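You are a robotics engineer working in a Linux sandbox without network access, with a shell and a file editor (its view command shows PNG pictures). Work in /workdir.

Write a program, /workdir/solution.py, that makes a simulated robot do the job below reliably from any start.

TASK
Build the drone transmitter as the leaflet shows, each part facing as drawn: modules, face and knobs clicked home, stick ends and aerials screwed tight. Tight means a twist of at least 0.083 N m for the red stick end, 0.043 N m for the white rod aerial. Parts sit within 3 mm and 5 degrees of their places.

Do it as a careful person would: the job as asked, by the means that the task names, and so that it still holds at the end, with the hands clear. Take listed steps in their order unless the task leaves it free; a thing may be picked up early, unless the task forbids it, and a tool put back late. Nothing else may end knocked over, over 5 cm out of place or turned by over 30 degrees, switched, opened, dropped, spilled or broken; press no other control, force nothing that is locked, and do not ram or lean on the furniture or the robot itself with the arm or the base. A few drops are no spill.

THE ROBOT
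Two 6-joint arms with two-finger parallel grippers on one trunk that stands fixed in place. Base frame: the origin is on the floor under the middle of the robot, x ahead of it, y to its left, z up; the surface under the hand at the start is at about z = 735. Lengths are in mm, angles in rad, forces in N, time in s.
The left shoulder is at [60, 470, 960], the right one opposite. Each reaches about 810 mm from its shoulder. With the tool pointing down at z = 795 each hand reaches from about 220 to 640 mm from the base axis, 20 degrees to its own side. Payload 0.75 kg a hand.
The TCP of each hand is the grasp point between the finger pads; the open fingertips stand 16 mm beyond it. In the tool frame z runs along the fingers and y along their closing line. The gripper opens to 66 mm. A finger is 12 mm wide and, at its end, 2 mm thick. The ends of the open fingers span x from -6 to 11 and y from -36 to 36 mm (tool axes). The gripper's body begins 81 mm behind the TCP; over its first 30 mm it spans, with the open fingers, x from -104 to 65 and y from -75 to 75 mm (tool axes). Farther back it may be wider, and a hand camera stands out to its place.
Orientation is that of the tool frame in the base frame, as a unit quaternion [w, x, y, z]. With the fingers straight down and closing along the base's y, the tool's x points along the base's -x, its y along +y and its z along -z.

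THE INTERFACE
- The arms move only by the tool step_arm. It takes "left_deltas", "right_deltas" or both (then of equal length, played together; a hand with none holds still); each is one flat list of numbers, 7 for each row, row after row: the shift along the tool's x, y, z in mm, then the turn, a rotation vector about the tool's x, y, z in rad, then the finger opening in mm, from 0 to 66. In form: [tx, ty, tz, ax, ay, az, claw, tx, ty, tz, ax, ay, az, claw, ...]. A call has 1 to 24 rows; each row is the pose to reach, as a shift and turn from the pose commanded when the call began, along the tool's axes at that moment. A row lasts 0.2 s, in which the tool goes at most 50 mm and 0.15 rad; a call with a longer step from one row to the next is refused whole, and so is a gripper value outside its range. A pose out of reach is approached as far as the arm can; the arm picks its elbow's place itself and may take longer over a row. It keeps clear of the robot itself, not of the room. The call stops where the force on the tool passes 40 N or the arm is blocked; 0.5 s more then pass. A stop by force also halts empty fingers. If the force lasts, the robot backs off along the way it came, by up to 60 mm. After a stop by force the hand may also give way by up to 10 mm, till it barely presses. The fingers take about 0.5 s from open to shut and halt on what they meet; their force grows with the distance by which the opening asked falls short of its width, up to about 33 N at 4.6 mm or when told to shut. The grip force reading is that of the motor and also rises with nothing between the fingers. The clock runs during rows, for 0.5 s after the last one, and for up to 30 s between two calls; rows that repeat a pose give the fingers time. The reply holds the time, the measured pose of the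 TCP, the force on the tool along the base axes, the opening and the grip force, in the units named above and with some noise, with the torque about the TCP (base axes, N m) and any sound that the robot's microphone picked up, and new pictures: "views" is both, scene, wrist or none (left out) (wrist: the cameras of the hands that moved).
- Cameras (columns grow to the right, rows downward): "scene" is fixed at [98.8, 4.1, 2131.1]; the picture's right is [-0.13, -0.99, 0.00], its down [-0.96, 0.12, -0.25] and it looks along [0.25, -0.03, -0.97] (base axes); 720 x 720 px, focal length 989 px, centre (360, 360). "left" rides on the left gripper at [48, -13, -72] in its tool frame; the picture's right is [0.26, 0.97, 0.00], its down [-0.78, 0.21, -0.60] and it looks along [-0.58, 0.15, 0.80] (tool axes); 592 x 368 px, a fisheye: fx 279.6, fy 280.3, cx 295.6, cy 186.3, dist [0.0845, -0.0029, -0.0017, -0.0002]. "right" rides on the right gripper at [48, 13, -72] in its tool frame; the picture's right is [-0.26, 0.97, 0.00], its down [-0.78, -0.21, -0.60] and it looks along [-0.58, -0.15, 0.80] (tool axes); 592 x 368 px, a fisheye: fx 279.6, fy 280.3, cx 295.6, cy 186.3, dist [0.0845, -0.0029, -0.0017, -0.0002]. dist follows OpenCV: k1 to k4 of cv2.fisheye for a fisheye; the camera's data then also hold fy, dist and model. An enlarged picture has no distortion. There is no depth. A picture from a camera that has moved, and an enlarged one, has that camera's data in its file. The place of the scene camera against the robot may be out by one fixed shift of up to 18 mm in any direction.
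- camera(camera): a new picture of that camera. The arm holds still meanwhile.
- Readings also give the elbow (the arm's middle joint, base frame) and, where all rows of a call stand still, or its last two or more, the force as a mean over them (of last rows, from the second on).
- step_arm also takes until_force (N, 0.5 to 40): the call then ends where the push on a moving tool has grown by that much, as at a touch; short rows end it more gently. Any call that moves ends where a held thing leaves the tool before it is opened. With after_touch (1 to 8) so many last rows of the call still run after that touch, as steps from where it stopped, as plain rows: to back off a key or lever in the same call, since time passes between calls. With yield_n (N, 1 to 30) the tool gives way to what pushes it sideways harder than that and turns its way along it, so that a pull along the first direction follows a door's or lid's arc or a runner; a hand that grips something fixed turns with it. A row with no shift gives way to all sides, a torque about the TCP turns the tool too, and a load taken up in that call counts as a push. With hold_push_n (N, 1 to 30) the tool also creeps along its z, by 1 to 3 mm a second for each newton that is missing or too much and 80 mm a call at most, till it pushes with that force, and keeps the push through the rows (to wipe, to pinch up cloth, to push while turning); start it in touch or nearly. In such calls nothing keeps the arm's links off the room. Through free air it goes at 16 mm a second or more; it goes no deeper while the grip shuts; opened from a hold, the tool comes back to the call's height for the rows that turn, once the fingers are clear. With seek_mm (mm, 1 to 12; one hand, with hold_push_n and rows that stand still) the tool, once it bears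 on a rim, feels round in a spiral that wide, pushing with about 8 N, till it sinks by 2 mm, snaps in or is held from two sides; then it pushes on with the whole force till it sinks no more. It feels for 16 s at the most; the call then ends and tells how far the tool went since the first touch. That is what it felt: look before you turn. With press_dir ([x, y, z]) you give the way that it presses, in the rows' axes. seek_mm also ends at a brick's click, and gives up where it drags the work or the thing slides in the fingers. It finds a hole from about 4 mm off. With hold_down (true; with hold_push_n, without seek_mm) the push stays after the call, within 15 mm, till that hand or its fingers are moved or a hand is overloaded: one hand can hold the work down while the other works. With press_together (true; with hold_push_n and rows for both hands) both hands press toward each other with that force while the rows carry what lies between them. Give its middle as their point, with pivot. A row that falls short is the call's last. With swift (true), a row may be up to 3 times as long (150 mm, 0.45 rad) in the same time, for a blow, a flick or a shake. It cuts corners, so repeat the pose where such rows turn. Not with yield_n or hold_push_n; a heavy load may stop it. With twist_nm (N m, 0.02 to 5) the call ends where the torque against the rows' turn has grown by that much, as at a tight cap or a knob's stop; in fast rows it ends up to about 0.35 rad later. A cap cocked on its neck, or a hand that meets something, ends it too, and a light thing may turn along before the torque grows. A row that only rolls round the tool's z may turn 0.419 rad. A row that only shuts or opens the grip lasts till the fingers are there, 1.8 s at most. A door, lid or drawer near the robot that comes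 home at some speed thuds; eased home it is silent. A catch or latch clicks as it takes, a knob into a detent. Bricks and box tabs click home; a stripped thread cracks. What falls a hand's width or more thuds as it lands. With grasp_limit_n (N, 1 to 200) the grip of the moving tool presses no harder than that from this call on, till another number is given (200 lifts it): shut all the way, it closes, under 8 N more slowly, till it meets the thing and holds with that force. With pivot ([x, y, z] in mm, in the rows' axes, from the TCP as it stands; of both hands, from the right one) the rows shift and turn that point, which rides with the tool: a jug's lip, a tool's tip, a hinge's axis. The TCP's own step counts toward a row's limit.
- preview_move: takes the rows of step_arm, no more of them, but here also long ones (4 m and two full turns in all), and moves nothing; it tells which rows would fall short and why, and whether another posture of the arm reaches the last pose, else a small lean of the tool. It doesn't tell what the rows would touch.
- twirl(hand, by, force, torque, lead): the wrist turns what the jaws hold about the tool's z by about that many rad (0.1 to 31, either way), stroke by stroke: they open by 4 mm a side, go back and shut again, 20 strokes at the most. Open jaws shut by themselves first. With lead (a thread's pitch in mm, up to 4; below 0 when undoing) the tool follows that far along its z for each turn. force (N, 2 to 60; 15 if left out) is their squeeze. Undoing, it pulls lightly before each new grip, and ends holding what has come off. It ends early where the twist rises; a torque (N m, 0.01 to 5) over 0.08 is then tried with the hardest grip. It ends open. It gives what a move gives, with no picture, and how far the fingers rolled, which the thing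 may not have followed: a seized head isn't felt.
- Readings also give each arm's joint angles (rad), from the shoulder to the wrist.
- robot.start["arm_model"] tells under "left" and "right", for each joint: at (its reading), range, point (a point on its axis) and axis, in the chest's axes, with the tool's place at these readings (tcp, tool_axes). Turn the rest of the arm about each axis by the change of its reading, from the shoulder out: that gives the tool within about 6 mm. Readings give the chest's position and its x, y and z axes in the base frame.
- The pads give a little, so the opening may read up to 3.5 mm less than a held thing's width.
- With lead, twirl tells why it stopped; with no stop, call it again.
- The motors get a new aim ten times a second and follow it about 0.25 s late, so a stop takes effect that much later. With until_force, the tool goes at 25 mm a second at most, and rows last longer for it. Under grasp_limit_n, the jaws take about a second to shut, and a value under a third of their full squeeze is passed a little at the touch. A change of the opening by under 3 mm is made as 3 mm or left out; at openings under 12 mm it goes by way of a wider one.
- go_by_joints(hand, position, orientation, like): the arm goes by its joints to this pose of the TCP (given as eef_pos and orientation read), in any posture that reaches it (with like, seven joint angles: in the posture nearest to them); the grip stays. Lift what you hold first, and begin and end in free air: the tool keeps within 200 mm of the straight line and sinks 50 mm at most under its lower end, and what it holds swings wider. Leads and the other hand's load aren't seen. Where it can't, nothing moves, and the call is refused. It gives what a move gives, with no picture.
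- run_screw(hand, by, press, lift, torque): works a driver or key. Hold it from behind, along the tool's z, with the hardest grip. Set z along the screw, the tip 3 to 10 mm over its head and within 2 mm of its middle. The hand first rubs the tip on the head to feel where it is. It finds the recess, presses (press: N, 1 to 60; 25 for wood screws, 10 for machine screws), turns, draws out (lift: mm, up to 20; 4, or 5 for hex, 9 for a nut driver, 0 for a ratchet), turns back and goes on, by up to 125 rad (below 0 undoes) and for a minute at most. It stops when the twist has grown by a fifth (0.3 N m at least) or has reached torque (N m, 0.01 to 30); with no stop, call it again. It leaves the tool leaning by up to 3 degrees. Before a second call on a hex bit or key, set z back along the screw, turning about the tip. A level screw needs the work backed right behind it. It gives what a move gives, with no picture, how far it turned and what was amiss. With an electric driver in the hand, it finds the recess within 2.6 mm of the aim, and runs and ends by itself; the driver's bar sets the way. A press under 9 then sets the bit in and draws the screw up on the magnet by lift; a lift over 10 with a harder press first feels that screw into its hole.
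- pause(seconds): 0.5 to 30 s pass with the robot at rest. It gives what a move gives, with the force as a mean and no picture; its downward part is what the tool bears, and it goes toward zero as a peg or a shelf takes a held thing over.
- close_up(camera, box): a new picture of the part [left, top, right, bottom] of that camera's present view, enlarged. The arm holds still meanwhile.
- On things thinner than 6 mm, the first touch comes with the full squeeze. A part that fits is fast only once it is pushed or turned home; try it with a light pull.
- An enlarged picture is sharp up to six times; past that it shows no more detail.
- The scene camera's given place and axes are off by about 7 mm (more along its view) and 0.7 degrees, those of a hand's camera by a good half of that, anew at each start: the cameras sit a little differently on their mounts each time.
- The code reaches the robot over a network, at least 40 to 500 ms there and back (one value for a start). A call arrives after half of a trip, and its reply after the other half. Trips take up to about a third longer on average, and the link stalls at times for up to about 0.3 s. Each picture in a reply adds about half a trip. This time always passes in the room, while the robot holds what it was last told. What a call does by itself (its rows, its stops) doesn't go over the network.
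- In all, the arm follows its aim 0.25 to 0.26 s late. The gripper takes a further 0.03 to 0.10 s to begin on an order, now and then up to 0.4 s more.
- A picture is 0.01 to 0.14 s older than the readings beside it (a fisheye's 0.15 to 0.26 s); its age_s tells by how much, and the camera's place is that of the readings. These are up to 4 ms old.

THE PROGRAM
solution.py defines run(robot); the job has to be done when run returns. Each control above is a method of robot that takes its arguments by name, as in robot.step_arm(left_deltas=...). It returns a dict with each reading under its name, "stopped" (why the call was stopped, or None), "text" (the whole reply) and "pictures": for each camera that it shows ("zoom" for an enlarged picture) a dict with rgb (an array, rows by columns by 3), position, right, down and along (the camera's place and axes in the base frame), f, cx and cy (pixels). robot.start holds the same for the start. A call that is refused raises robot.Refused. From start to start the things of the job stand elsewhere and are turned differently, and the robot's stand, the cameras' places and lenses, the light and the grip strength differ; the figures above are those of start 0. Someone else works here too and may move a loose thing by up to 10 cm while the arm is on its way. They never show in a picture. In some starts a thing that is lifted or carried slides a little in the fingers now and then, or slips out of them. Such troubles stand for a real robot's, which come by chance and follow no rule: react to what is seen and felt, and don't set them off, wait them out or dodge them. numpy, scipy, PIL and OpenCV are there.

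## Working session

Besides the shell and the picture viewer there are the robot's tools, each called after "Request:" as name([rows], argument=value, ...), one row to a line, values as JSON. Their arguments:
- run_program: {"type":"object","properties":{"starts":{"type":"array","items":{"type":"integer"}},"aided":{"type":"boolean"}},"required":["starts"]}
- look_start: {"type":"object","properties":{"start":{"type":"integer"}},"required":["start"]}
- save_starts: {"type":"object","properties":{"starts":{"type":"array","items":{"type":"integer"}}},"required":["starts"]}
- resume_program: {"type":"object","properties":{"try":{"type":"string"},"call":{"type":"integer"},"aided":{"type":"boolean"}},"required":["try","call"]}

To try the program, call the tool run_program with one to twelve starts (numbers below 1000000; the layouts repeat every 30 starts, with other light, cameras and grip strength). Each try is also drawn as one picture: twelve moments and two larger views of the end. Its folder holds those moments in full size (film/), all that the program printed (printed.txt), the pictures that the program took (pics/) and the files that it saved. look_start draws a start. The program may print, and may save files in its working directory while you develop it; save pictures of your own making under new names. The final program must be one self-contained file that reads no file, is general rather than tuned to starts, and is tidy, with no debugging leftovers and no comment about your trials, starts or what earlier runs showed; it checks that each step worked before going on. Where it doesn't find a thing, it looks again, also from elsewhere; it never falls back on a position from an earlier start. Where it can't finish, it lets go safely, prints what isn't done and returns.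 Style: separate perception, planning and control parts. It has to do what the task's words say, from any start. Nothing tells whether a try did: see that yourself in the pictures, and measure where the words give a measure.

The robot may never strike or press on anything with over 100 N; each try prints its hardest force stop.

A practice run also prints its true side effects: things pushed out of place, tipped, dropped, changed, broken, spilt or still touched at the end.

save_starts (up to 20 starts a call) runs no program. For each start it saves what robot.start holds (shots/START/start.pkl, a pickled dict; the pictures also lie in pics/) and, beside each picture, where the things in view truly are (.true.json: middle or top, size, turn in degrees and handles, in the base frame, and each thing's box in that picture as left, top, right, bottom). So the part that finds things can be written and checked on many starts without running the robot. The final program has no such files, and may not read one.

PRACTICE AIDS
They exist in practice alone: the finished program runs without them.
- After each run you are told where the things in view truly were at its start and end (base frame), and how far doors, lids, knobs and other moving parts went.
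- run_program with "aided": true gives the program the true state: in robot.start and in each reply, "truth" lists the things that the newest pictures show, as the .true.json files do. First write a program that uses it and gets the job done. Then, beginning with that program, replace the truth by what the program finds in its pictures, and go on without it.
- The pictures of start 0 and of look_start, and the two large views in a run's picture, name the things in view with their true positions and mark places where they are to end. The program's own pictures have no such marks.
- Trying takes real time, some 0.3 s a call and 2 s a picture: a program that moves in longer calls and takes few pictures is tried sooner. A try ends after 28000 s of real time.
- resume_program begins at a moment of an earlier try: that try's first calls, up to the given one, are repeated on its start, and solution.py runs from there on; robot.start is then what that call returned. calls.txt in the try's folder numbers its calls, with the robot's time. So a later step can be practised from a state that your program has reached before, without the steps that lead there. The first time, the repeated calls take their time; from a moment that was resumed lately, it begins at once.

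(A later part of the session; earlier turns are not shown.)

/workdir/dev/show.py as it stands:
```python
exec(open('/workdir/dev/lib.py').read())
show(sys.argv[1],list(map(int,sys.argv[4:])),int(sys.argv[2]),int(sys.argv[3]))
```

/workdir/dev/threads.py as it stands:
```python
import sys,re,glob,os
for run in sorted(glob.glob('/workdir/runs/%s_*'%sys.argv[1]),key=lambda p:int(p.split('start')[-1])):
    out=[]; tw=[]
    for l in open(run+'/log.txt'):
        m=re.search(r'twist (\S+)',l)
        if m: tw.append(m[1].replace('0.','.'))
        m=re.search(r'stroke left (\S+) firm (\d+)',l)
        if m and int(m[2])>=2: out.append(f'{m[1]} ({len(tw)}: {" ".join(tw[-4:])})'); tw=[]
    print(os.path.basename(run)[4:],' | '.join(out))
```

Request:
run_program(starts=[120,122,124,126,128,130,131,132,135,136,137,138])

```text
start 120: the program ran to its end; ended at 2312 s after 1725 calls; force stops 1, the hardest at 40 N; side effects: none; picture: runs/045_start120/film.png
truly, at the start (base frame, mm): grey transmitter base middle [562.0, -70.0, 749.0], turned -30.0 degrees; green transmitter board middle [471.0, 98.0, 743.0], turned -75.0 degrees; teal transmitter battery middle [395.0, -94.0, 747.0], turned 27.0 degrees; control stick unit middle [667.0, 308.0, 762.0], turned 34.0 degrees; orange toggle switch unit middle [545.0, 272.0, 761.0], turned -176.0 degrees; silver vibration motor middle [381.0, 133.0, 748.0], turned -171.0 degrees; control stick unit middle [631.0, 155.0, 762.0], turned -92.0 degrees; orange toggle switch unit middle [395.0, 46.0, 761.0], turned -90.0 degrees; silver vibration motor middle [325.0, -137.0, 748.0], turned -176.0 degrees; blue display module middle [386.0, 292.0, 744.0], turned 163.0 degrees; silver radio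 module middle [637.0, 239.0, 744.0], turned -5.0 degrees; cream transmitter face middle [690.0, -339.0, 751.0], turned 161.0 degrees; red stick end middle [371.0, -212.0, 741.0], turned 86.0 degrees; yellow-topped knob middle [488.0, -314.0, 742.0], turned -69.0 degrees; white rod aerial middle [366.0, -319.0, 793.0], turned -120.0 degrees; red stick end middle [388.0, -38.0, 741.0], turned -87.0 degrees
truly, at the end (base frame, mm): grey transmitter base middle [485.0, -333.0, 749.0], turned -15.0 degrees; green transmitter board middle [486.0, -330.0, 749.0], turned -15.0 degrees; teal transmitter battery middle [470.0, -389.0, 753.0], turned -14.0 degrees; control stick unit middle [534.0, -348.0, 768.0], turned -14.0 degrees; orange toggle switch unit middle [549.0, -308.0, 767.0], turned 166.0 degrees; silver vibration motor middle [526.0, -399.0, 754.0], turned 163.0 degrees; control stick unit middle [434.0, -322.0, 768.0], turned -15.0 degrees; orange toggle switch unit middle [441.0, -280.0, 767.0], turned -15.0 degrees; silver vibration motor middle [417.0, -370.0, 754.0], turned -42.0 degrees; blue display module middle [481.0, -347.0, 760.0], turned -15.0 degrees; silver radio module middle [491.0, -311.0, 759.0], turned -15.0 degrees; cream transmitter face middle [482.0, -343.0, 772.0], turned -15.0 degrees; red stick end middle [434.0, -322.0, 795.0], turned 128.0 degrees; yellow-topped knob middle [521.0, -299.0, 782.0], turned -53.0 degrees; white rod aerial middle [541.0, -274.0, 803.0], turned -119.0 degrees; red stick end middle [534.0, -348.0, 795.0], turned 142.0 degrees
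built

start 122: the program ran to its end; ended at 2429 s after 1846 calls; force stops 0; side effects: none; picture: runs/045_start122/film.png
truly, at the start (base frame, mm): grey transmitter base middle [568.0, 11.0, 749.0], turned -164.0 degrees; green transmitter board middle [373.0, 8.0, 743.0], turned 26.0 degrees; teal transmitter battery middle [387.0, 337.0, 747.0], turned 101.0 degrees; control stick unit middle [673.0, 218.0, 762.0], turned 141.0 degrees; orange toggle switch unit middle [538.0, 261.0, 761.0], turned 128.0 degrees; silver vibration motor middle [365.0, -73.0, 748.0], turned -4.0 degrees; control stick unit middle [527.0, 412.0, 762.0], turned 71.0 degrees; orange toggle switch unit middle [280.0, 146.0, 761.0], turned 9.0 degrees; silver vibration motor middle [477.0, 137.0, 748.0], turned 170.0 degrees; blue display module middle [359.0, 257.0, 744.0], turned 145.0 degrees; silver radio module middle [304.0, 375.0, 744.0], turned -33.0 degrees; cream transmitter face middle [604.0, -230.0, 751.0], turned 6.0 degrees; red stick end middle [380.0, -152.0, 741.0], turned 170.0 degrees; yellow-topped knob middle [319.0, -78.0, 742.0], turned 107.0 degrees; white rod aerial middle [445.0, -321.0, 793.0], turned -95.0 degrees; red stick end middle [436.0, -74.0, 741.0], turned -106.0 degrees
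truly, at the end (base frame, mm): grey transmitter base middle [363.0, -177.0, 749.0], turned 174.0 degrees; green transmitter board middle [363.0, -180.0, 749.0], turned 174.0 degrees; teal transmitter battery middle [369.0, -120.0, 753.0], turned 174.0 degrees; control stick unit middle [415.0, -180.0, 768.0], turned 174.0 degrees; orange toggle switch unit middle [303.0, -212.0, 767.0], turned -6.0 degrees; silver vibration motor middle [425.0, -129.0, 754.0], turned 19.0 degrees; control stick unit middle [312.0, -169.0, 768.0], turned 174.0 degrees; orange toggle switch unit middle [415.0, -223.0, 767.0], turned -6.0 degrees; silver vibration motor middle [313.0, -118.0, 754.0], turned 147.0 degrees; blue display module middle [365.0, -162.0, 760.0], turned 174.0 degrees; silver radio module middle [361.0, -199.0, 759.0], turned -6.0 degrees; cream transmitter face middle [364.0, -167.0, 772.0], turned 174.0 degrees; red stick end middle [415.0, -180.0, 795.0], turned 136.0 degrees; yellow-topped knob middle [386.0, -221.0, 782.0], turned 42.0 degrees; white rod aerial middle [316.0, -243.0, 803.0], turned -81.0 degrees; red stick end middle [312.0, -169.0, 795.0], turned -28.0 degrees
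built

start 124: the program ran to its end; ended at 2739 s after 1736 calls; force stops 0; side effects: none; picture: runs/045_start124/film.png
truly, at the start (base frame, mm): grey transmitter base middle [521.0, -138.0, 749.0], turned -88.0 degrees; green transmitter board middle [481.0, 14.0, 743.0], turned -88.0 degrees; teal transmitter battery middle [385.0, 137.0, 747.0], turned -104.0 degrees; control stick unit middle [390.0, -20.0, 762.0], turned 12.0 degrees; orange toggle switch unit middle [504.0, 206.0, 761.0], turned -60.0 degrees; silver vibration motor middle [620.0, 44.0, 748.0], turned 115.0 degrees; control stick unit middle [305.0, 139.0, 762.0], turned -28.0 degrees; orange toggle switch unit middle [318.0, -54.0, 761.0], turned -77.0 degrees; silver vibration motor middle [372.0, -112.0, 748.0], turned -168.0 degrees; blue display module middle [326.0, 245.0, 744.0], turned -122.0 degrees; silver radio module middle [573.0, 59.0, 744.0], turned -56.0 degrees; cream transmitter face middle [492.0, -362.0, 751.0], turned -111.0 degrees; red stick end middle [447.0, 102.0, 741.0], turned -55.0 degrees; yellow-topped knob middle [244.0, -35.0, 742.0], turned -152.0 degrees; white rod aerial middle [299.0, -393.0, 793.0], turned -113.0 degrees; red stick end middle [371.0, -533.0, 741.0], turned -37.0 degrees
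truly, at the end (base frame, mm): grey transmitter base middle [382.0, -189.0, 749.0], turned -100.0 degrees; green transmitter board middle [386.0, -189.0, 749.0], turned -100.0 degrees; teal transmitter battery middle [326.0, -179.0, 753.0], turned -100.0 degrees; control stick unit middle [388.0, -137.0, 768.0], turned 80.0 degrees; orange toggle switch unit middle [413.0, -251.0, 767.0], turned -100.0 degrees; silver vibration motor middle [320.0, -235.0, 754.0], turned -30.0 degrees; control stick unit middle [371.0, -240.0, 768.0], turned 80.0 degrees; orange toggle switch unit middle [431.0, -140.0, 767.0], turned -100.0 degrees; silver vibration motor middle [339.0, -124.0, 754.0], turned -177.0 degrees; blue display module middle [368.0, -186.0, 760.0], turned -100.0 degrees; silver radio module middle [404.0, -193.0, 759.0], turned -100.0 degrees; cream transmitter face middle [372.0, -187.0, 772.0], turned -100.0 degrees; red stick end middle [371.0, -240.0, 795.0], turned 103.0 degrees; yellow-topped knob middle [418.0, -223.0, 782.0], turned -166.0 degrees; white rod aerial middle [445.0, -240.0, 803.0], turned -55.0 degrees; red stick end middle [388.0, -137.0, 795.0], turned -33.0 degrees
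built

start 126: the program ran to its end; ended at 2747 s after 1689 calls; force stops 0; side effects: none; picture: runs/045_start126/film.png
truly, at the start (base frame, mm): grey transmitter base middle [472.0, -120.0, 749.0], turned 80.0 degrees; green transmitter board middle [502.0, 53.0, 743.0], turned 91.0 degrees; teal transmitter battery middle [331.0, -90.0, 747.0], turned -139.0 degrees; control stick unit middle [600.0, 277.0, 762.0], turned 43.0 degrees; orange toggle switch unit middle [452.0, 347.0, 761.0], turned 21.0 degrees; silver vibration motor middle [285.0, 46.0, 748.0], turned 14.0 degrees; control stick unit middle [335.0, -14.0, 762.0], turned 175.0 degrees; orange toggle switch unit middle [565.0, 4.0, 761.0], turned 101.0 degrees; silver vibration motor middle [581.0, 82.0, 748.0], turned -115.0 degrees; blue display module middle [456.0, 149.0, 744.0], turned 54.0 degrees; silver radio module middle [399.0, 240.0, 744.0], turned 146.0 degrees; cream transmitter face middle [551.0, -457.0, 751.0], turned 95.0 degrees; red stick end middle [437.0, 70.0, 741.0], turned -124.0 degrees; yellow-topped knob middle [642.0, -106.0, 742.0], turned 68.0 degrees; white rod aerial middle [373.0, -333.0, 793.0], turned -125.0 degrees; red stick end middle [338.0, 41.0, 741.0], turned -78.0 degrees
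truly, at the end (base frame, mm): grey transmitter base middle [427.0, -207.0, 749.0], turned 124.0 degrees; green transmitter board middle [425.0, -209.0, 749.0], turned 125.0 degrees; teal transmitter battery middle [475.0, -174.0, 753.0], turned 124.0 degrees; control stick unit middle [400.0, -163.0, 768.0], turned 124.0 degrees; orange toggle switch unit middle [362.0, -184.0, 767.0], turned 124.0 degrees; silver vibration motor middle [503.0, -223.0, 754.0], turned 3.0 degrees; control stick unit middle [459.0, -248.0, 768.0], turned 124.0 degrees; orange toggle switch unit middle [426.0, -276.0, 767.0], turned -55.0 degrees; silver vibration motor middle [440.0, -130.0, 754.0], turned -106.0 degrees; blue display module middle [439.0, -199.0, 760.0], turned 125.0 degrees; silver radio module middle [409.0, -220.0, 759.0], turned 125.0 degrees; cream transmitter face middle [436.0, -201.0, 772.0], turned 124.0 degrees; red stick end middle [400.0, -163.0, 795.0], turned 63.0 degrees; yellow-topped knob middle [378.0, -208.0, 782.0], turned 148.0 degrees; white rod aerial middle [346.0, -214.0, 803.0], turned -87.0 degrees; red stick end middle [459.0, -248.0, 795.0], turned -49.0 degrees
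built

start 128: the program ran to its end; ended at 2523 s after 1811 calls; force stops 0; side effects: none; picture: runs/045_start128/film.png
truly, at the start (base frame, mm): grey transmitter base middle [510.0, -37.0, 749.0], turned 176.0 degrees; green transmitter board middle [585.0, 220.0, 743.0], turned 61.0 degrees; teal transmitter battery middle [319.0, 42.0, 747.0], turned -30.0 degrees; control stick unit middle [358.0, 116.0, 762.0], turned -111.0 degrees; orange toggle switch unit middle [283.0, 233.0, 761.0], turned -86.0 degrees; silver vibration motor middle [527.0, 136.0, 748.0], turned 103.0 degrees; control stick unit middle [322.0, 366.0, 762.0], turned 0.0 degrees; orange toggle switch unit middle [466.0, 335.0, 761.0], turned 168.0 degrees; silver vibration motor middle [329.0, 263.0, 748.0], turned 173.0 degrees; blue display module middle [623.0, 376.0, 744.0], turned 164.0 degrees; silver radio module middle [370.0, 179.0, 744.0], turned 32.0 degrees; cream transmitter face middle [543.0, -290.0, 751.0], turned -8.0 degrees; red stick end middle [378.0, -457.0, 741.0], turned -48.0 degrees; yellow-topped knob middle [452.0, 77.0, 742.0], turned -45.0 degrees; white rod aerial middle [307.0, -292.0, 793.0], turned -114.0 degrees; red stick end middle [381.0, -294.0, 741.0], turned -164.0 degrees
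truly, at the end (base frame, mm): grey transmitter base middle [380.0, -178.0, 749.0], turned -130.0 degrees; green transmitter board middle [383.0, -180.0, 749.0], turned -130.0 degrees; teal transmitter battery middle [336.0, -141.0, 753.0], turned -130.0 degrees; control stick unit middle [412.0, -137.0, 768.0], turned -130.0 degrees; orange toggle switch unit middle [447.0, -161.0, 767.0], turned -130.0 degrees; silver vibration motor middle [375.0, -101.0, 754.0], turned 80.0 degrees; control stick unit middle [345.0, -217.0, 768.0], turned 50.0 degrees; orange toggle switch unit middle [376.0, -247.0, 767.0], turned 50.0 degrees; silver vibration motor middle [304.0, -187.0, 754.0], turned -172.0 degrees; blue display module middle [369.0, -169.0, 760.0], turned -130.0 degrees; silver radio module middle [398.0, -193.0, 759.0], turned 50.0 degrees; cream transmitter face middle [372.0, -172.0, 772.0], turned -129.0 degrees; red stick end middle [345.0, -217.0, 795.0], turned -84.0 degrees; yellow-topped knob middle [395.0, -226.0, 782.0], turned -67.0 degrees; white rod aerial middle [409.0, -254.0, 803.0], turned -111.0 degrees; red stick end middle [412.0, -137.0, 795.0], turned -14.0 degrees
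built

start 130: the program ran to its end; ended at 2642 s after 1812 calls; force stops 0; side effects: none; picture: runs/045_start130/film.png
truly, at the start (base frame, mm): grey transmitter base middle [520.0, -24.0, 749.0], turned -89.0 degrees; green transmitter board middle [598.0, 137.0, 743.0], turned 113.0 degrees; teal transmitter battery middle [504.0, 375.0, 747.0], turned 120.0 degrees; control stick unit middle [648.0, -30.0, 762.0], turned 168.0 degrees; orange toggle switch unit middle [477.0, 278.0, 761.0], turned 44.0 degrees; silver vibration motor middle [293.0, 197.0, 748.0], turned 22.0 degrees; control stick unit middle [365.0, 102.0, 762.0], turned 161.0 degrees; orange toggle switch unit middle [376.0, 203.0, 761.0], turned 20.0 degrees; silver vibration motor middle [328.0, -142.0, 748.0], turned -147.0 degrees; blue display module middle [678.0, 186.0, 744.0], turned -73.0 degrees; silver radio module middle [548.0, 270.0, 744.0], turned 171.0 degrees; cream transmitter face middle [535.0, -318.0, 751.0], turned 52.0 degrees; red stick end middle [334.0, 48.0, 741.0], turned -10.0 degrees; yellow-topped knob middle [478.0, 144.0, 742.0], turned -154.0 degrees; white rod aerial middle [379.0, -329.0, 793.0], turned -117.0 degrees; red stick end middle [369.0, -236.0, 741.0], turned 118.0 degrees
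truly, at the end (base frame, mm): grey transmitter base middle [427.0, -198.0, 749.0], turned -119.0 degrees; green transmitter board middle [430.0, -199.0, 749.0], turned -119.0 degrees; control stick unit middle [399.0, -242.0, 768.0], turned 60.0 degrees; orange toggle switch unit middle [435.0, -266.0, 767.0], turned -120.0 degrees; silver vibration motor middle [353.0, -221.0, 754.0], turned 35.0 degrees; control stick unit middle [450.0, -152.0, 768.0], turned 61.0 degrees; orange toggle switch unit middle [490.0, -169.0, 767.0], turned 61.0 degrees; silver vibration motor middle [407.0, -123.0, 754.0], turned -147.0 degrees; blue display module middle [414.0, -191.0, 760.0], turned -119.0 degrees; silver radio module middle [447.0, -209.0, 759.0], turned -119.0 degrees; cream transmitter face middle [418.0, -193.0, 772.0], turned -119.0 degrees; red stick end middle [399.0, -242.0, 795.0], turned -30.0 degrees; yellow-topped knob middle [450.0, -242.0, 782.0], turned 159.0 degrees; white rod aerial middle [469.0, -267.0, 803.0], turned -90.0 degrees; red stick end middle [450.0, -152.0, 795.0], turned -172.0 degrees; yellow-topped knob middle [476.0, -194.0, 782.0], turned 6.0 degrees
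built

start 131: the program ran to its end; ended at 2887 s after 1968 calls; force stops 0; side effects: none; picture: runs/045_start131/film.png
truly, at the start (base frame, mm): grey transmitter base middle [581.0, -23.0, 749.0], turned 3.0 degrees; green transmitter board middle [654.0, 274.0, 743.0], turned 169.0 degrees; teal transmitter battery middle [441.0, 149.0, 747.0], turned 99.0 degrees; control stick unit middle [568.0, 109.0, 762.0], turned -9.0 degrees; orange toggle switch unit middle [305.0, 220.0, 761.0], turned 128.0 degrees; silver vibration motor middle [497.0, 316.0, 748.0], turned 104.0 degrees; control stick unit middle [362.0, 243.0, 762.0], turned 11.0 degrees; orange toggle switch unit middle [536.0, 190.0, 761.0], turned -133.0 degrees; silver vibration motor middle [452.0, 87.0, 748.0], turned -69.0 degrees; blue display module middle [485.0, 370.0, 744.0], turned 58.0 degrees; silver radio module middle [542.0, 349.0, 744.0], turned -75.0 degrees; cream transmitter face middle [377.0, -95.0, 751.0], turned 85.0 degrees; red stick end middle [385.0, 296.0, 741.0], turned 146.0 degrees; yellow-topped knob middle [341.0, -297.0, 742.0], turned 114.0 degrees; white rod aerial middle [465.0, -266.0, 793.0], turned -124.0 degrees; red stick end middle [352.0, -235.0, 741.0], turned 97.0 degrees
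truly, at the end (base frame, mm): grey transmitter base middle [374.0, -146.0, 749.0], turned 17.0 degrees; green transmitter board middle [373.0, -142.0, 749.0], turned 17.0 degrees; teal transmitter battery middle [392.0, -200.0, 753.0], turned 17.0 degrees; control stick unit middle [325.0, -163.0, 768.0], turned 17.0 degrees; orange toggle switch unit middle [309.0, -124.0, 767.0], turned 17.0 degrees; silver vibration motor middle [443.0, -180.0, 754.0], turned -13.0 degrees; control stick unit middle [424.0, -133.0, 768.0], turned 17.0 degrees; orange toggle switch unit middle [416.0, -90.0, 767.0], turned -163.0 degrees; silver vibration motor middle [337.0, -213.0, 754.0], turned -37.0 degrees; blue display module middle [379.0, -159.0, 760.0], turned 17.0 degrees; silver radio module middle [368.0, -124.0, 759.0], turned -163.0 degrees; cream transmitter face middle [377.0, -156.0, 772.0], turned 17.0 degrees; red stick end middle [424.0, -133.0, 795.0], turned 82.0 degrees; yellow-topped knob middle [336.0, -114.0, 782.0], turned 40.0 degrees; white rod aerial middle [391.0, -67.0, 803.0], turned 0.0 degrees; red stick end middle [325.0, -163.0, 795.0], turned 99.0 degrees
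built

start 132: the program ran to its end; ended at 2282 s after 1725 calls; force stops 0; side effects: none; picture: runs/045_start132/film.png
truly, at the start (base frame, mm): grey transmitter base middle [443.0, -107.0, 749.0], turned 16.0 degrees; green transmitter board middle [510.0, 141.0, 743.0], turned 84.0 degrees; teal transmitter battery middle [607.0, -58.0, 747.0], turned 134.0 degrees; control stick unit middle [358.0, 376.0, 762.0], turned -68.0 degrees; orange toggle switch unit middle [431.0, 324.0, 761.0], turned -161.0 degrees; silver vibration motor middle [312.0, -97.0, 748.0], turned -94.0 degrees; control stick unit middle [624.0, 233.0, 762.0], turned -54.0 degrees; orange toggle switch unit middle [312.0, 123.0, 761.0], turned 60.0 degrees; silver vibration motor middle [496.0, 84.0, 748.0], turned 111.0 degrees; blue display module middle [692.0, 221.0, 744.0], turned 118.0 degrees; silver radio module middle [371.0, 181.0, 744.0], turned -26.0 degrees; cream transmitter face middle [539.0, -364.0, 751.0], turned -14.0 degrees; red stick end middle [580.0, -206.0, 741.0], turned 147.0 degrees; yellow-topped knob middle [623.0, -201.0, 742.0], turned 11.0 degrees; white rod aerial middle [365.0, -308.0, 793.0], turned -65.0 degrees; red stick end middle [424.0, 85.0, 741.0], turned 66.0 degrees
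truly, at the end (base frame, mm): grey transmitter base middle [390.0, -166.0, 749.0], turned 15.0 degrees; green transmitter board middle [389.0, -162.0, 749.0], turned 15.0 degrees; control stick unit middle [340.0, -181.0, 768.0], turned 15.0 degrees; orange toggle switch unit middle [434.0, -112.0, 767.0], turned -165.0 degrees; silver vibration motor middle [350.0, -231.0, 754.0], turned -170.0 degrees; control stick unit middle [441.0, -155.0, 768.0], turned -166.0 degrees; orange toggle switch unit middle [325.0, -141.0, 767.0], turned 15.0 degrees; silver vibration motor middle [458.0, -203.0, 754.0], turned 109.0 degrees; blue display module middle [394.0, -179.0, 760.0], turned 15.0 degrees; silver radio module middle [384.0, -144.0, 759.0], turned 15.0 degrees; cream transmitter face middle [393.0, -176.0, 772.0], turned 15.0 degrees; red stick end middle [340.0, -181.0, 795.0], turned 172.0 degrees; yellow-topped knob middle [406.0, -119.0, 782.0], turned 70.0 degrees; white rod aerial middle [333.0, -108.0, 803.0], turned -90.0 degrees; red stick end middle [441.0, -155.0, 795.0], turned 172.0 degrees; yellow-topped knob middle [353.0, -132.0, 782.0], turned -110.0 degrees
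built

start 135: the program ran to its end; ended at 2999 s after 1739 calls; force stops 0; side effects: none; picture: runs/045_start135/film.png
truly, at the start (base frame, mm): grey transmitter base middle [463.0, 49.0, 749.0], turned -86.0 degrees; green transmitter board middle [293.0, -17.0, 743.0], turned -39.0 degrees; teal transmitter battery middle [314.0, 166.0, 747.0], turned -169.0 degrees; control stick unit middle [443.0, 225.0, 762.0], turned -31.0 degrees; orange toggle switch unit middle [545.0, 362.0, 761.0], turned 15.0 degrees; silver vibration motor middle [306.0, 428.0, 748.0], turned -64.0 degrees; control stick unit middle [526.0, 209.0, 762.0], turned 14.0 degrees; orange toggle switch unit middle [298.0, 95.0, 761.0], turned 151.0 degrees; silver vibration motor middle [301.0, 388.0, 748.0], turned 171.0 degrees; blue display module middle [338.0, 312.0, 744.0], turned -44.0 degrees; silver radio module middle [585.0, 267.0, 744.0], turned 161.0 degrees; cream transmitter face middle [481.0, -163.0, 751.0], turned 7.0 degrees; red stick end middle [284.0, -147.0, 741.0], turned -107.0 degrees; yellow-topped knob middle [267.0, -270.0, 742.0], turned -164.0 degrees; white rod aerial middle [406.0, -282.0, 793.0], turned -86.0 degrees; red stick end middle [618.0, -48.0, 741.0], turned -11.0 degrees
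truly, at the end (base frame, mm): grey transmitter base middle [318.0, -135.0, 749.0], turned -88.0 degrees; green transmitter board middle [322.0, -135.0, 749.0], turned -88.0 degrees; teal transmitter battery middle [261.0, -137.0, 753.0], turned -88.0 degrees; control stick unit middle [314.0, -83.0, 768.0], turned -88.0 degrees; orange toggle switch unit middle [361.0, -190.0, 767.0], turned -88.0 degrees; silver vibration motor middle [267.0, -193.0, 754.0], turned -114.0 degrees; control stick unit middle [318.0, -187.0, 768.0], turned 92.0 degrees; orange toggle switch unit middle [357.0, -78.0, 767.0], turned 92.0 degrees; silver vibration motor middle [263.0, -81.0, 754.0], turned 110.0 degrees; blue display module middle [304.0, -135.0, 760.0], turned -88.0 degrees; silver radio module middle [341.0, -134.0, 759.0], turned 92.0 degrees; cream transmitter face middle [308.0, -135.0, 772.0], turned -88.0 degrees; red stick end middle [314.0, -83.0, 795.0], turned 148.0 degrees; yellow-topped knob middle [359.0, -106.0, 782.0], turned -158.0 degrees; white rod aerial middle [390.0, -173.0, 803.0], turned -74.0 degrees; red stick end middle [318.0, -187.0, 795.0], turned 177.0 degrees
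built

start 136: the program ran to its end; ended at 2342 s after 1800 calls; force stops 0; side effects: none; picture: runs/045_start136/film.png
truly, at the start (base frame, mm): grey transmitter base middle [360.0, -46.0, 749.0], turned 13.0 degrees; green transmitter board middle [274.0, 328.0, 743.0], turned -174.0 degrees; teal transmitter battery middle [521.0, -63.0, 747.0], turned 59.0 degrees; control stick unit middle [491.0, 240.0, 762.0], turned 171.0 degrees; orange toggle switch unit middle [416.0, 223.0, 761.0], turned -89.0 degrees; silver vibration motor middle [411.0, 264.0, 748.0], turned 175.0 degrees; control stick unit middle [514.0, 37.0, 762.0], turned 43.0 degrees; orange toggle switch unit middle [480.0, 461.0, 761.0], turned 110.0 degrees; silver vibration motor middle [353.0, 412.0, 748.0], turned -124.0 degrees; blue display module middle [607.0, 316.0, 744.0], turned -22.0 degrees; silver radio module middle [354.0, 234.0, 744.0], turned 37.0 degrees; cream transmitter face middle [563.0, -213.0, 751.0], turned -89.0 degrees; red stick end middle [406.0, -235.0, 741.0], turned -113.0 degrees; yellow-topped knob middle [533.0, -412.0, 742.0], turned 3.0 degrees; white rod aerial middle [284.0, -299.0, 793.0], turned -104.0 degrees; red stick end middle [361.0, 150.0, 741.0], turned 105.0 degrees
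truly, at the end (base frame, mm): grey transmitter base middle [318.0, -123.0, 749.0], turned -1.0 degrees; green transmitter board middle [318.0, -119.0, 749.0], turned -1.0 degrees; control stick unit middle [370.0, -127.0, 768.0], turned 178.0 degrees; orange toggle switch unit middle [263.0, -82.0, 767.0], turned 178.0 degrees; silver vibration motor middle [260.0, -175.0, 754.0], turned 99.0 degrees; control stick unit middle [266.0, -125.0, 768.0], turned -2.0 degrees; orange toggle switch unit middle [375.0, -84.0, 767.0], turned -1.0 degrees; silver vibration motor middle [373.0, -178.0, 754.0], turned -141.0 degrees; blue display module middle [317.0, -137.0, 760.0], turned -1.0 degrees; silver radio module middle [318.0, -100.0, 759.0], turned -1.0 degrees; cream transmitter face middle [317.0, -134.0, 772.0], turned -1.0 degrees; red stick end middle [266.0, -125.0, 795.0], turned -49.0 degrees; yellow-topped knob middle [346.0, -82.0, 782.0], turned 38.0 degrees; white rod aerial middle [359.0, -54.0, 803.0], turned -46.0 degrees; red stick end middle [370.0, -127.0, 795.0], turned -54.0 degrees; yellow-topped knob middle [292.0, -81.0, 782.0], turned 142.0 degrees
built

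start 137: the program ran to its end; ended at 2335 s after 1745 calls; force stops 0; side effects: none; picture: runs/045_start137/film.png
truly, at the start (base frame, mm): grey transmitter base middle [554.0, -71.0, 749.0], turned 67.0 degrees; green transmitter board middle [655.0, 368.0, 743.0], turned 158.0 degrees; teal transmitter battery middle [667.0, 141.0, 747.0], turned 135.0 degrees; control stick unit middle [521.0, 170.0, 762.0], turned 130.0 degrees; orange toggle switch unit middle [466.0, 377.0, 761.0], turned 44.0 degrees; silver vibration motor middle [382.0, 111.0, 748.0], turned -48.0 degrees; control stick unit middle [345.0, 170.0, 762.0], turned -146.0 degrees; orange toggle switch unit middle [422.0, 159.0, 761.0], turned -26.0 degrees; silver vibration motor middle [552.0, 105.0, 748.0], turned -165.0 degrees; blue display module middle [305.0, 313.0, 744.0], turned 53.0 degrees; silver radio module middle [402.0, 55.0, 744.0], turned 169.0 degrees; cream transmitter face middle [562.0, -373.0, 751.0], turned -102.0 degrees; red stick end middle [293.0, -285.0, 741.0], turned 46.0 degrees; yellow-topped knob middle [344.0, -323.0, 742.0], turned 54.0 degrees; white rod aerial middle [419.0, -310.0, 793.0], turned -97.0 degrees; red stick end middle [292.0, -36.0, 741.0], turned 18.0 degrees
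truly, at the end (base frame, mm): grey transmitter base middle [385.0, -154.0, 749.0], turned 38.0 degrees; green transmitter board middle [383.0, -151.0, 749.0], turned 38.0 degrees; teal transmitter battery middle [421.0, -199.0, 753.0], turned 38.0 degrees; control stick unit middle [427.0, -124.0, 768.0], turned -142.0 degrees; orange toggle switch unit middle [404.0, -88.0, 767.0], turned 39.0 degrees; silver vibration motor middle [374.0, -231.0, 754.0], turned -143.0 degrees; control stick unit middle [346.0, -188.0, 768.0], turned -142.0 degrees; orange toggle switch unit middle [316.0, -157.0, 767.0], turned -142.0 degrees; silver vibration motor middle [462.0, -162.0, 754.0], turned -141.0 degrees; blue display module middle [394.0, -165.0, 760.0], turned 38.0 degrees; silver radio module middle [371.0, -136.0, 759.0], turned -141.0 degrees; cream transmitter face middle [391.0, -162.0, 772.0], turned 38.0 degrees; red stick end middle [346.0, -188.0, 795.0], turned -110.0 degrees; yellow-topped knob middle [338.0, -138.0, 782.0], turned 111.0 degrees; white rod aerial middle [372.0, -74.0, 803.0], turned -68.0 degrees; red stick end middle [427.0, -124.0, 795.0], turned 113.0 degrees
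built

start 138: the program ran to its end; ended at 2226 s after 1610 calls; force stops 0; side effects: none; picture: runs/045_start138/film.png
truly, at the start (base frame, mm): grey transmitter base middle [587.0, -17.0, 749.0], turned 77.0 degrees; green transmitter board middle [601.0, 271.0, 743.0], turned 64.0 degrees; teal transmitter battery middle [352.0, 295.0, 747.0], turned 73.0 degrees; control stick unit middle [361.0, 96.0, 762.0], turned -13.0 degrees; orange toggle switch unit middle [447.0, 105.0, 761.0], turned 154.0 degrees; silver vibration motor middle [425.0, -61.0, 748.0], turned 160.0 degrees; control stick unit middle [428.0, 405.0, 762.0], turned 3.0 degrees; orange toggle switch unit middle [304.0, 113.0, 761.0], turned 7.0 degrees; silver vibration motor middle [288.0, -99.0, 748.0], turned -155.0 degrees; blue display module middle [512.0, 207.0, 744.0], turned -34.0 degrees; silver radio module middle [580.0, 143.0, 744.0], turned -74.0 degrees; cream transmitter face middle [579.0, -279.0, 751.0], turned -4.0 degrees; red stick end middle [325.0, -346.0, 741.0], turned 103.0 degrees; yellow-topped knob middle [453.0, -131.0, 742.0], turned 14.0 degrees; white rod aerial middle [423.0, -292.0, 793.0], turned -80.0 degrees; red stick end middle [347.0, 170.0, 741.0], turned 99.0 degrees
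truly, at the end (base frame, mm): grey transmitter base middle [385.0, -148.0, 749.0], turned 27.0 degrees; green transmitter board middle [384.0, -145.0, 749.0], turned 26.0 degrees; teal transmitter battery middle [411.0, -200.0, 753.0], turned 27.0 degrees; control stick unit middle [340.0, -174.0, 768.0], turned 26.0 degrees; orange toggle switch unit middle [417.0, -86.0, 767.0], turned 27.0 degrees; silver vibration motor middle [359.0, -220.0, 754.0], turned 172.0 degrees; control stick unit middle [433.0, -127.0, 768.0], turned 27.0 degrees; orange toggle switch unit middle [317.0, -137.0, 767.0], turned 26.0 degrees; silver vibration motor middle [460.0, -171.0, 754.0], turned -113.0 degrees; blue display module middle [392.0, -161.0, 760.0], turned 26.0 degrees; silver radio module middle [375.0, -128.0, 759.0], turned 27.0 degrees; cream transmitter face middle [390.0, -157.0, 772.0], turned 26.0 degrees; red stick end middle [340.0, -174.0, 795.0], turned -9.0 degrees; yellow-topped knob middle [391.0, -99.0, 782.0], turned -2.0 degrees; white rod aerial middle [389.0, -67.0, 803.0], turned -65.0 degrees; red stick end middle [433.0, -127.0, 795.0], turned 30.0 degrees
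built
```

```bash
cd /workdir; rm -rf /tmp/src_ctx12b; cp -r src /tmp/src_ctx12b; python3 dev/sum.py 045 | cut -c1-330; python3 dev/threads.py 045 | cut -c1-200 | tail -14; df -h /workdir | tail -1
```

```text
045_start120 (17) 666:insp toggle switch s0.74 [0.7 0.4 2.6|0.0 -0.2 -0.1]; 931:face is not where it was; 937:rummage face []; 993:STOP(the force on the tool passed its l); END 1725 calls, t 2312 cpu 54
045_start122 (17) 537:insp radio module s0.70 [0.3 0.6 0.1|2.9 -0.9 0.2]; END 1846 calls, t 2429 cpu 62
045_start124 (17) 177:battery is not where it was; 455:insp radio module s0.74 [0.2 -1.0 3.2|-1.0 -0.7 -0.2]; 1048:WIGGLE; 1101:WIGGLE; END 1736 calls, t 2739 cpu 54
045_start126 (17) 283:radio module is not where it was; 614:toggle switch was not gripped well; 622:toggle switch lies otherwise; 806:insp toggle switch s0.58 [0.1 -0.2 3.2|0.7 0.3 0.1]; END 1689 calls, t 2747 cpu 61
045_start128 (17) 146:board lies otherwise; 349:display module is not where it was; 949:face is not where it was; 955:rummage face [73]; 959:rummage [534.7 -347.7 751.5] [-0.0 0.0 1.0]; END 1811 calls, t 2523 cpu 55
045_start130 (17) 702:insp toggle switch s0.58 [-0.4 -0.6 3.2|0.1 0.1 -0.1]; END 1812 calls, t 2642 cpu 60
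045_start131 (17) 1043:face slipped; 1050:rummage face [0, 73]; 1054:rummage [463.2 -253.4 766.4] [-0.0 0.2 1.0]; 1537:aerial is not where it was; 1546:rummage aerial [0, 0, 86]; END 1968 calls, t 2887 cpu 69
045_start132 (17) 189:board is not where it was; 361:insp radio module s0.70 [-0.6 0.1 3.1|-1.3 -0.9 -0.2]; END 1725 calls, t 2282 cpu 55
045_start135 (17) 89:face slipped; 100:face is not where it was; 105:rummage face [77]; 109:rummage [551.7 -176.8 751.4] [-0.0 0.0 1.0]; 1166:WIGGLE; END 1739 calls, t 2999 cpu 57
045_start136 (17) 112:battery slipped; END 1800 calls, t 2342 cpu 55
045_start137 (17) 1010:face is not where it was; 1015:rummage face [69]; 1019:rummage [545.6 -447.8 751.4] [-0.0 0.0 1.0]; 1103:WIGGLE; END 1745 calls, t 2335 cpu 57
045_start138 (17) END 1610 calls, t 2226 cpu 54
start120 -0.37 (6: .06 .10 .16 .15) | -0.72 (4: .13 .11 .24 .21) | -0.18 (4: .06 .18 .24 .29) | -0.29 (5: .09 .04 .06 .11) | -0.19 (4: .07 .11 .12 .10)
start122 -0.01 (3: .18 .17 .18) | -0.19 (4: .07 .13 .16 .18) | -0.19 (4: .07 .09 .11 .16) | -0.28 (5: .08 .15 .09 .12)
start124 -0.39 (10: .12 .14 .17 .14) | -0.27 (5: -.02 .18 .22 .19) | -0.09 (3: .12 .12 .10) | -0.10 (3: .16 .14 .09)
start126 0.06 (3: .14 .23 .25) | -0.09 (3: .18 .21 .25) | -0.19 (4: .14 .05 .11 .09) | -0.09 (3: .12 .23 .20)
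start128 -0.57 (12: .03 .09 .15 .19) | -0.10 (3: .15 .19 .14) | -0.29 (5: .11 .10 .08 .14) | -0.37 (6: .06 .07 .13 .13) | -0.81 (5: .09 .07 .11 .13)
start130 -0.05 (4: .12 .16 .27 .19) | -0.37 (6: -.02 .14 .07 .20) | -0.10 (3: .11 .12 .09) | -0.28 (5: .12 .07 .06 .16)
start131 -0.27 (5: .07 .17 .19 .25) | -0.27 (5: .10 .20 .23 .26) | -0.18 (4: .08 .15 .09 .10) | -0.19 (4: .08 .11 .10 .17)
start132 -0.38 (6: .07 .11 .17 .15) | -0.63 (3: .14 .16 .27) | -0.36 (6: .00 .02 .21 .25) | -0.18 (4: .06 .16 .13 .14) | -0.09 (3: .15 .15 .17)
start135 -0.19 (4: .03 .14 .17 .23) | -0.18 (4: .18 .12 .16 .18) | -0.19 (4: .06 .14 .14 .15) | -0.09 (3: .11 .12 .14)
start136 -0.18 (4: .11 .17 .20 .19) | -0.36 (6: .02 .10 .16 .28) | -0.71 (4: .29 .12 .18 .14) | -0.28 (5: .09 .08 .13 .17) | -0.38 (6: .16 .11 .07 .05) | -0.74 (4: .11 .07 .16 .12)
start137 -0.09 (3: .13 .15 .14) | -0.37 (6: .10 .10 .09 .21) | -0.09 (3: .11 .15 .16) | -0.19 (4: .11 .10 .08 .10)
start138 -0.01 (5: .10 .13 .21 .17) | -0.27 (5: .16 .13 .11 .14) | -0.10 (3: .09 .18 .10) | -0.18 (4: .06 .12 .11 .12)
/dev/vda        252G   30G   52G  37% /
```

```bash
cd /workdir && W=170 dev/lg 045_start120 1 960 1000 | tail -28; W=150 dev/lg 045_start131 0 1030 1075 | tail; W=150 dev/lg 045_start131 1 1530 1570 | tail -22; python3 dev/show.py 045_start131 4 330 1046 1050 1054 1058 1537 1541 1546 1550
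```

```text
966   base support 0.58 [0.1 -0.0 -0.2 | 0.2 -0.3 0.1]
971   load support 0.75 [-0.1 -0.0 -0.0 | -0.1 0.0 0.0]
971   base support 0.57 [-0.0 0.0 0.6 | 0.0 -0.2 0.1]
971   align [-0.5 -0.6 1.8 | 0.1 -0.3 0.1]
977   load support 0.74 [-0.0 -0.0 0.0 | -0.0 0.0 0.0]
977   base support 0.58 [0.0 0.1 0.2 | -0.1 -0.1 -0.0]
977   align [0.5 0.1 1.1 | -0.1 -0.0 -0.2]
978   press f 0 height 4.4 miss [0.6 0.6 -4.4 | 0.1 -0.1 0.1] F [-9.4 -2.6 1.7] gap 23.20 wait 0
979   press f -1 height 4.9 miss [-0.5 -0.4 -4.9 | -0.1 -0.0 0.2] F [-6.7 -1.7 -1.6] gap 23.20 wait 1
980   press f -1 height 2.6 miss [-0.3 0.3 -2.6 | 0.1 -0.4 -0.0] F [-10.2 -1.7 1.0] gap 23.20 wait 0
981   press f -1 height 1.3 miss [-0.1 0.3 -1.3 | 0.2 -0.5 -0.0] F [-11.7 -3.3 3.5] gap 23.20 wait 0
982   press f -0 height 1.1 miss [-0.3 0.3 -1.1 | 0.2 -0.4 0.0] F [-3.3 -1.5 5.4] gap 23.20 wait 0
983   press f 1 height 0.9 miss [-0.4 0.3 -0.9 | 0.2 -0.4 0.0] F [-6.6 -2.7 8.9] gap 23.20 wait 0
984   press f 3 height 0.8 miss [-0.5 0.4 -0.8 | 0.2 -0.4 0.0] F [-11.6 -4.3 10.8] gap 23.20 wait 0
985   press f 5 height 0.8 miss [-0.8 0.5 -0.8 | 0.2 -0.3 0.1] F [-6.1 -2.1 13.9] gap 23.20 wait 0
986   press f 6 height 0.7 miss [-0.9 0.6 -0.7 | 0.2 -0.3 0.1] F [-5.6 -1.5 14.1] gap 23.20 wait 0
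987   press f 0 height 0.6 miss [-0.8 0.5 -0.6 | 0.2 -0.4 0.1] F [-9.6 -2.8 8.9] gap 23.20 wait 0
988   press f 2 height 0.6 miss [-1.0 0.5 -0.6 | 0.2 -0.3 0.1] F [-4.9 -2.2 11.5] gap 23.20 wait 0
989   press f 4 height 0.6 miss [-1.0 0.5 -0.6 | 0.2 -0.4 0.1] F [-10.2 -2.6 11.5] gap 23.20 wait 0
990   press f 9 height 0.5 miss [-1.2 0.3 -0.5 | 0.3 -0.5 0.2] F [-15.8 -4.9 18.8] gap 23.20 wait 0
991   press f 13 height 0.6 miss [-1.3 0.4 -0.6 | 0.2 -0.4 0.2] F [-6.6 -4.2 26.0] gap 23.20 wait 0
992   press f 18 height 0.5 miss [-1.5 0.4 -0.5 | 0.2 -0.4 0.1] F [-14.8 -3.7 31.8] gap 23.20 wait 0
993 REPLY step_arm stopped in row 4 (right hand): the force on the tool passed its limit at 40 N (the readings are from after the stop); the commanded pose is now the m
993   press f 22 height -0.5 miss [-0.5 0.6 0.5 | 0.2 -0.7 0.0] F [-6.7 -1.1 -2.8] gap 23.20 wait 0
999   base support 0.64 [0.6 0.2 -0.4 | 0.1 0.0 -0.1]
999 inspect face support 0 0.70 [-0.3 -0.2 -0.0 | 0.5 0.1 -0.3] clicked True
999 CHECKPOINT t 1301 cpu 34
999 take right knob [386.7 -432.9 741.6] lean 20 cost 0.4
1042 insert face [0.0 0.0 20.0]
1043 REPLY step_arm stopped in row 13 (right hand): the held thing left the tool; the commanded pose is now the measured one []
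1043 SETBACK the face slipped
1050 rummage face [0, 73]
1054 rummage [463.2 -253.4 766.4] [-0.0 0.2 1.0]
1054 CHECKPOINT t 1501 cpu 38
1054 take right face [463.2 -253.4 766.4] lean 13 cost 1.2
1069 insert face [0.0 0.0 20.0]
1532 CHECKPOINT t 2221 cpu 53
1532 take right aerial [444.6 -303.2 793.1] lean 0 cost 0.0
1537   locate aerial False
1537 SETBACK the aerial is not where it was
1541 blob [425.1 -286.9 745.0] 4059 aerial holder [449.1 -295.9 740.4] 55.09
1542 blob [385.1 -276.6 745.0] 1131 aerial [392.2 -279.5 742.0] -17.90
1546 rummage aerial [0, 0, 86]
1550 blob [481.5 -245.7 745.0] 542 None
1560 blob [482.1 -235.9 745.0] 955 aerial [488.0 -223.6 741.5] -90.72
1560 CHECKPOINT t 2257 cpu 58
1560 take right aerial [392.2 -279.5 742.0] lean 10 cost 0.1
1564   locate aerial [1.2 -1.7 2.3 | 0.0 0.0 -1.2]
1567   locate aerial [0.7 -0.1 1.9 | -0.0 -0.1 -0.3]
```

View /tmp/m.png

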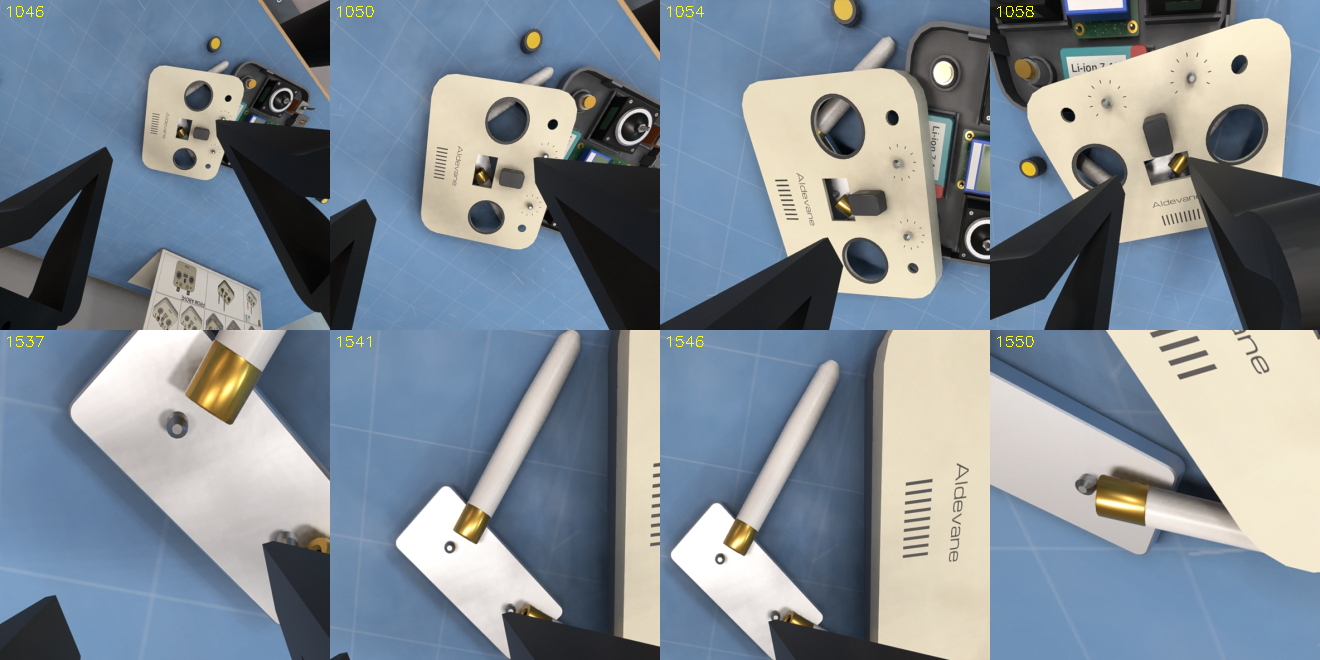

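```bash
cd /workdir && W=150 dev/lg 044_start10 2 826 860 | grep -v judge | tail -20; python3 dev/show.py 044_start10 4 330 747 754 825 830 837 849 850 851 852 855 856 860
```

```text
833 rummage motor [0, 0, 0, 0, 75, 0, 0, 0]
837 rummage None
845 rummage motor [0, 0]
852 rummage motor [77, 80, 86]
856 rummage None
860 rummage None
```

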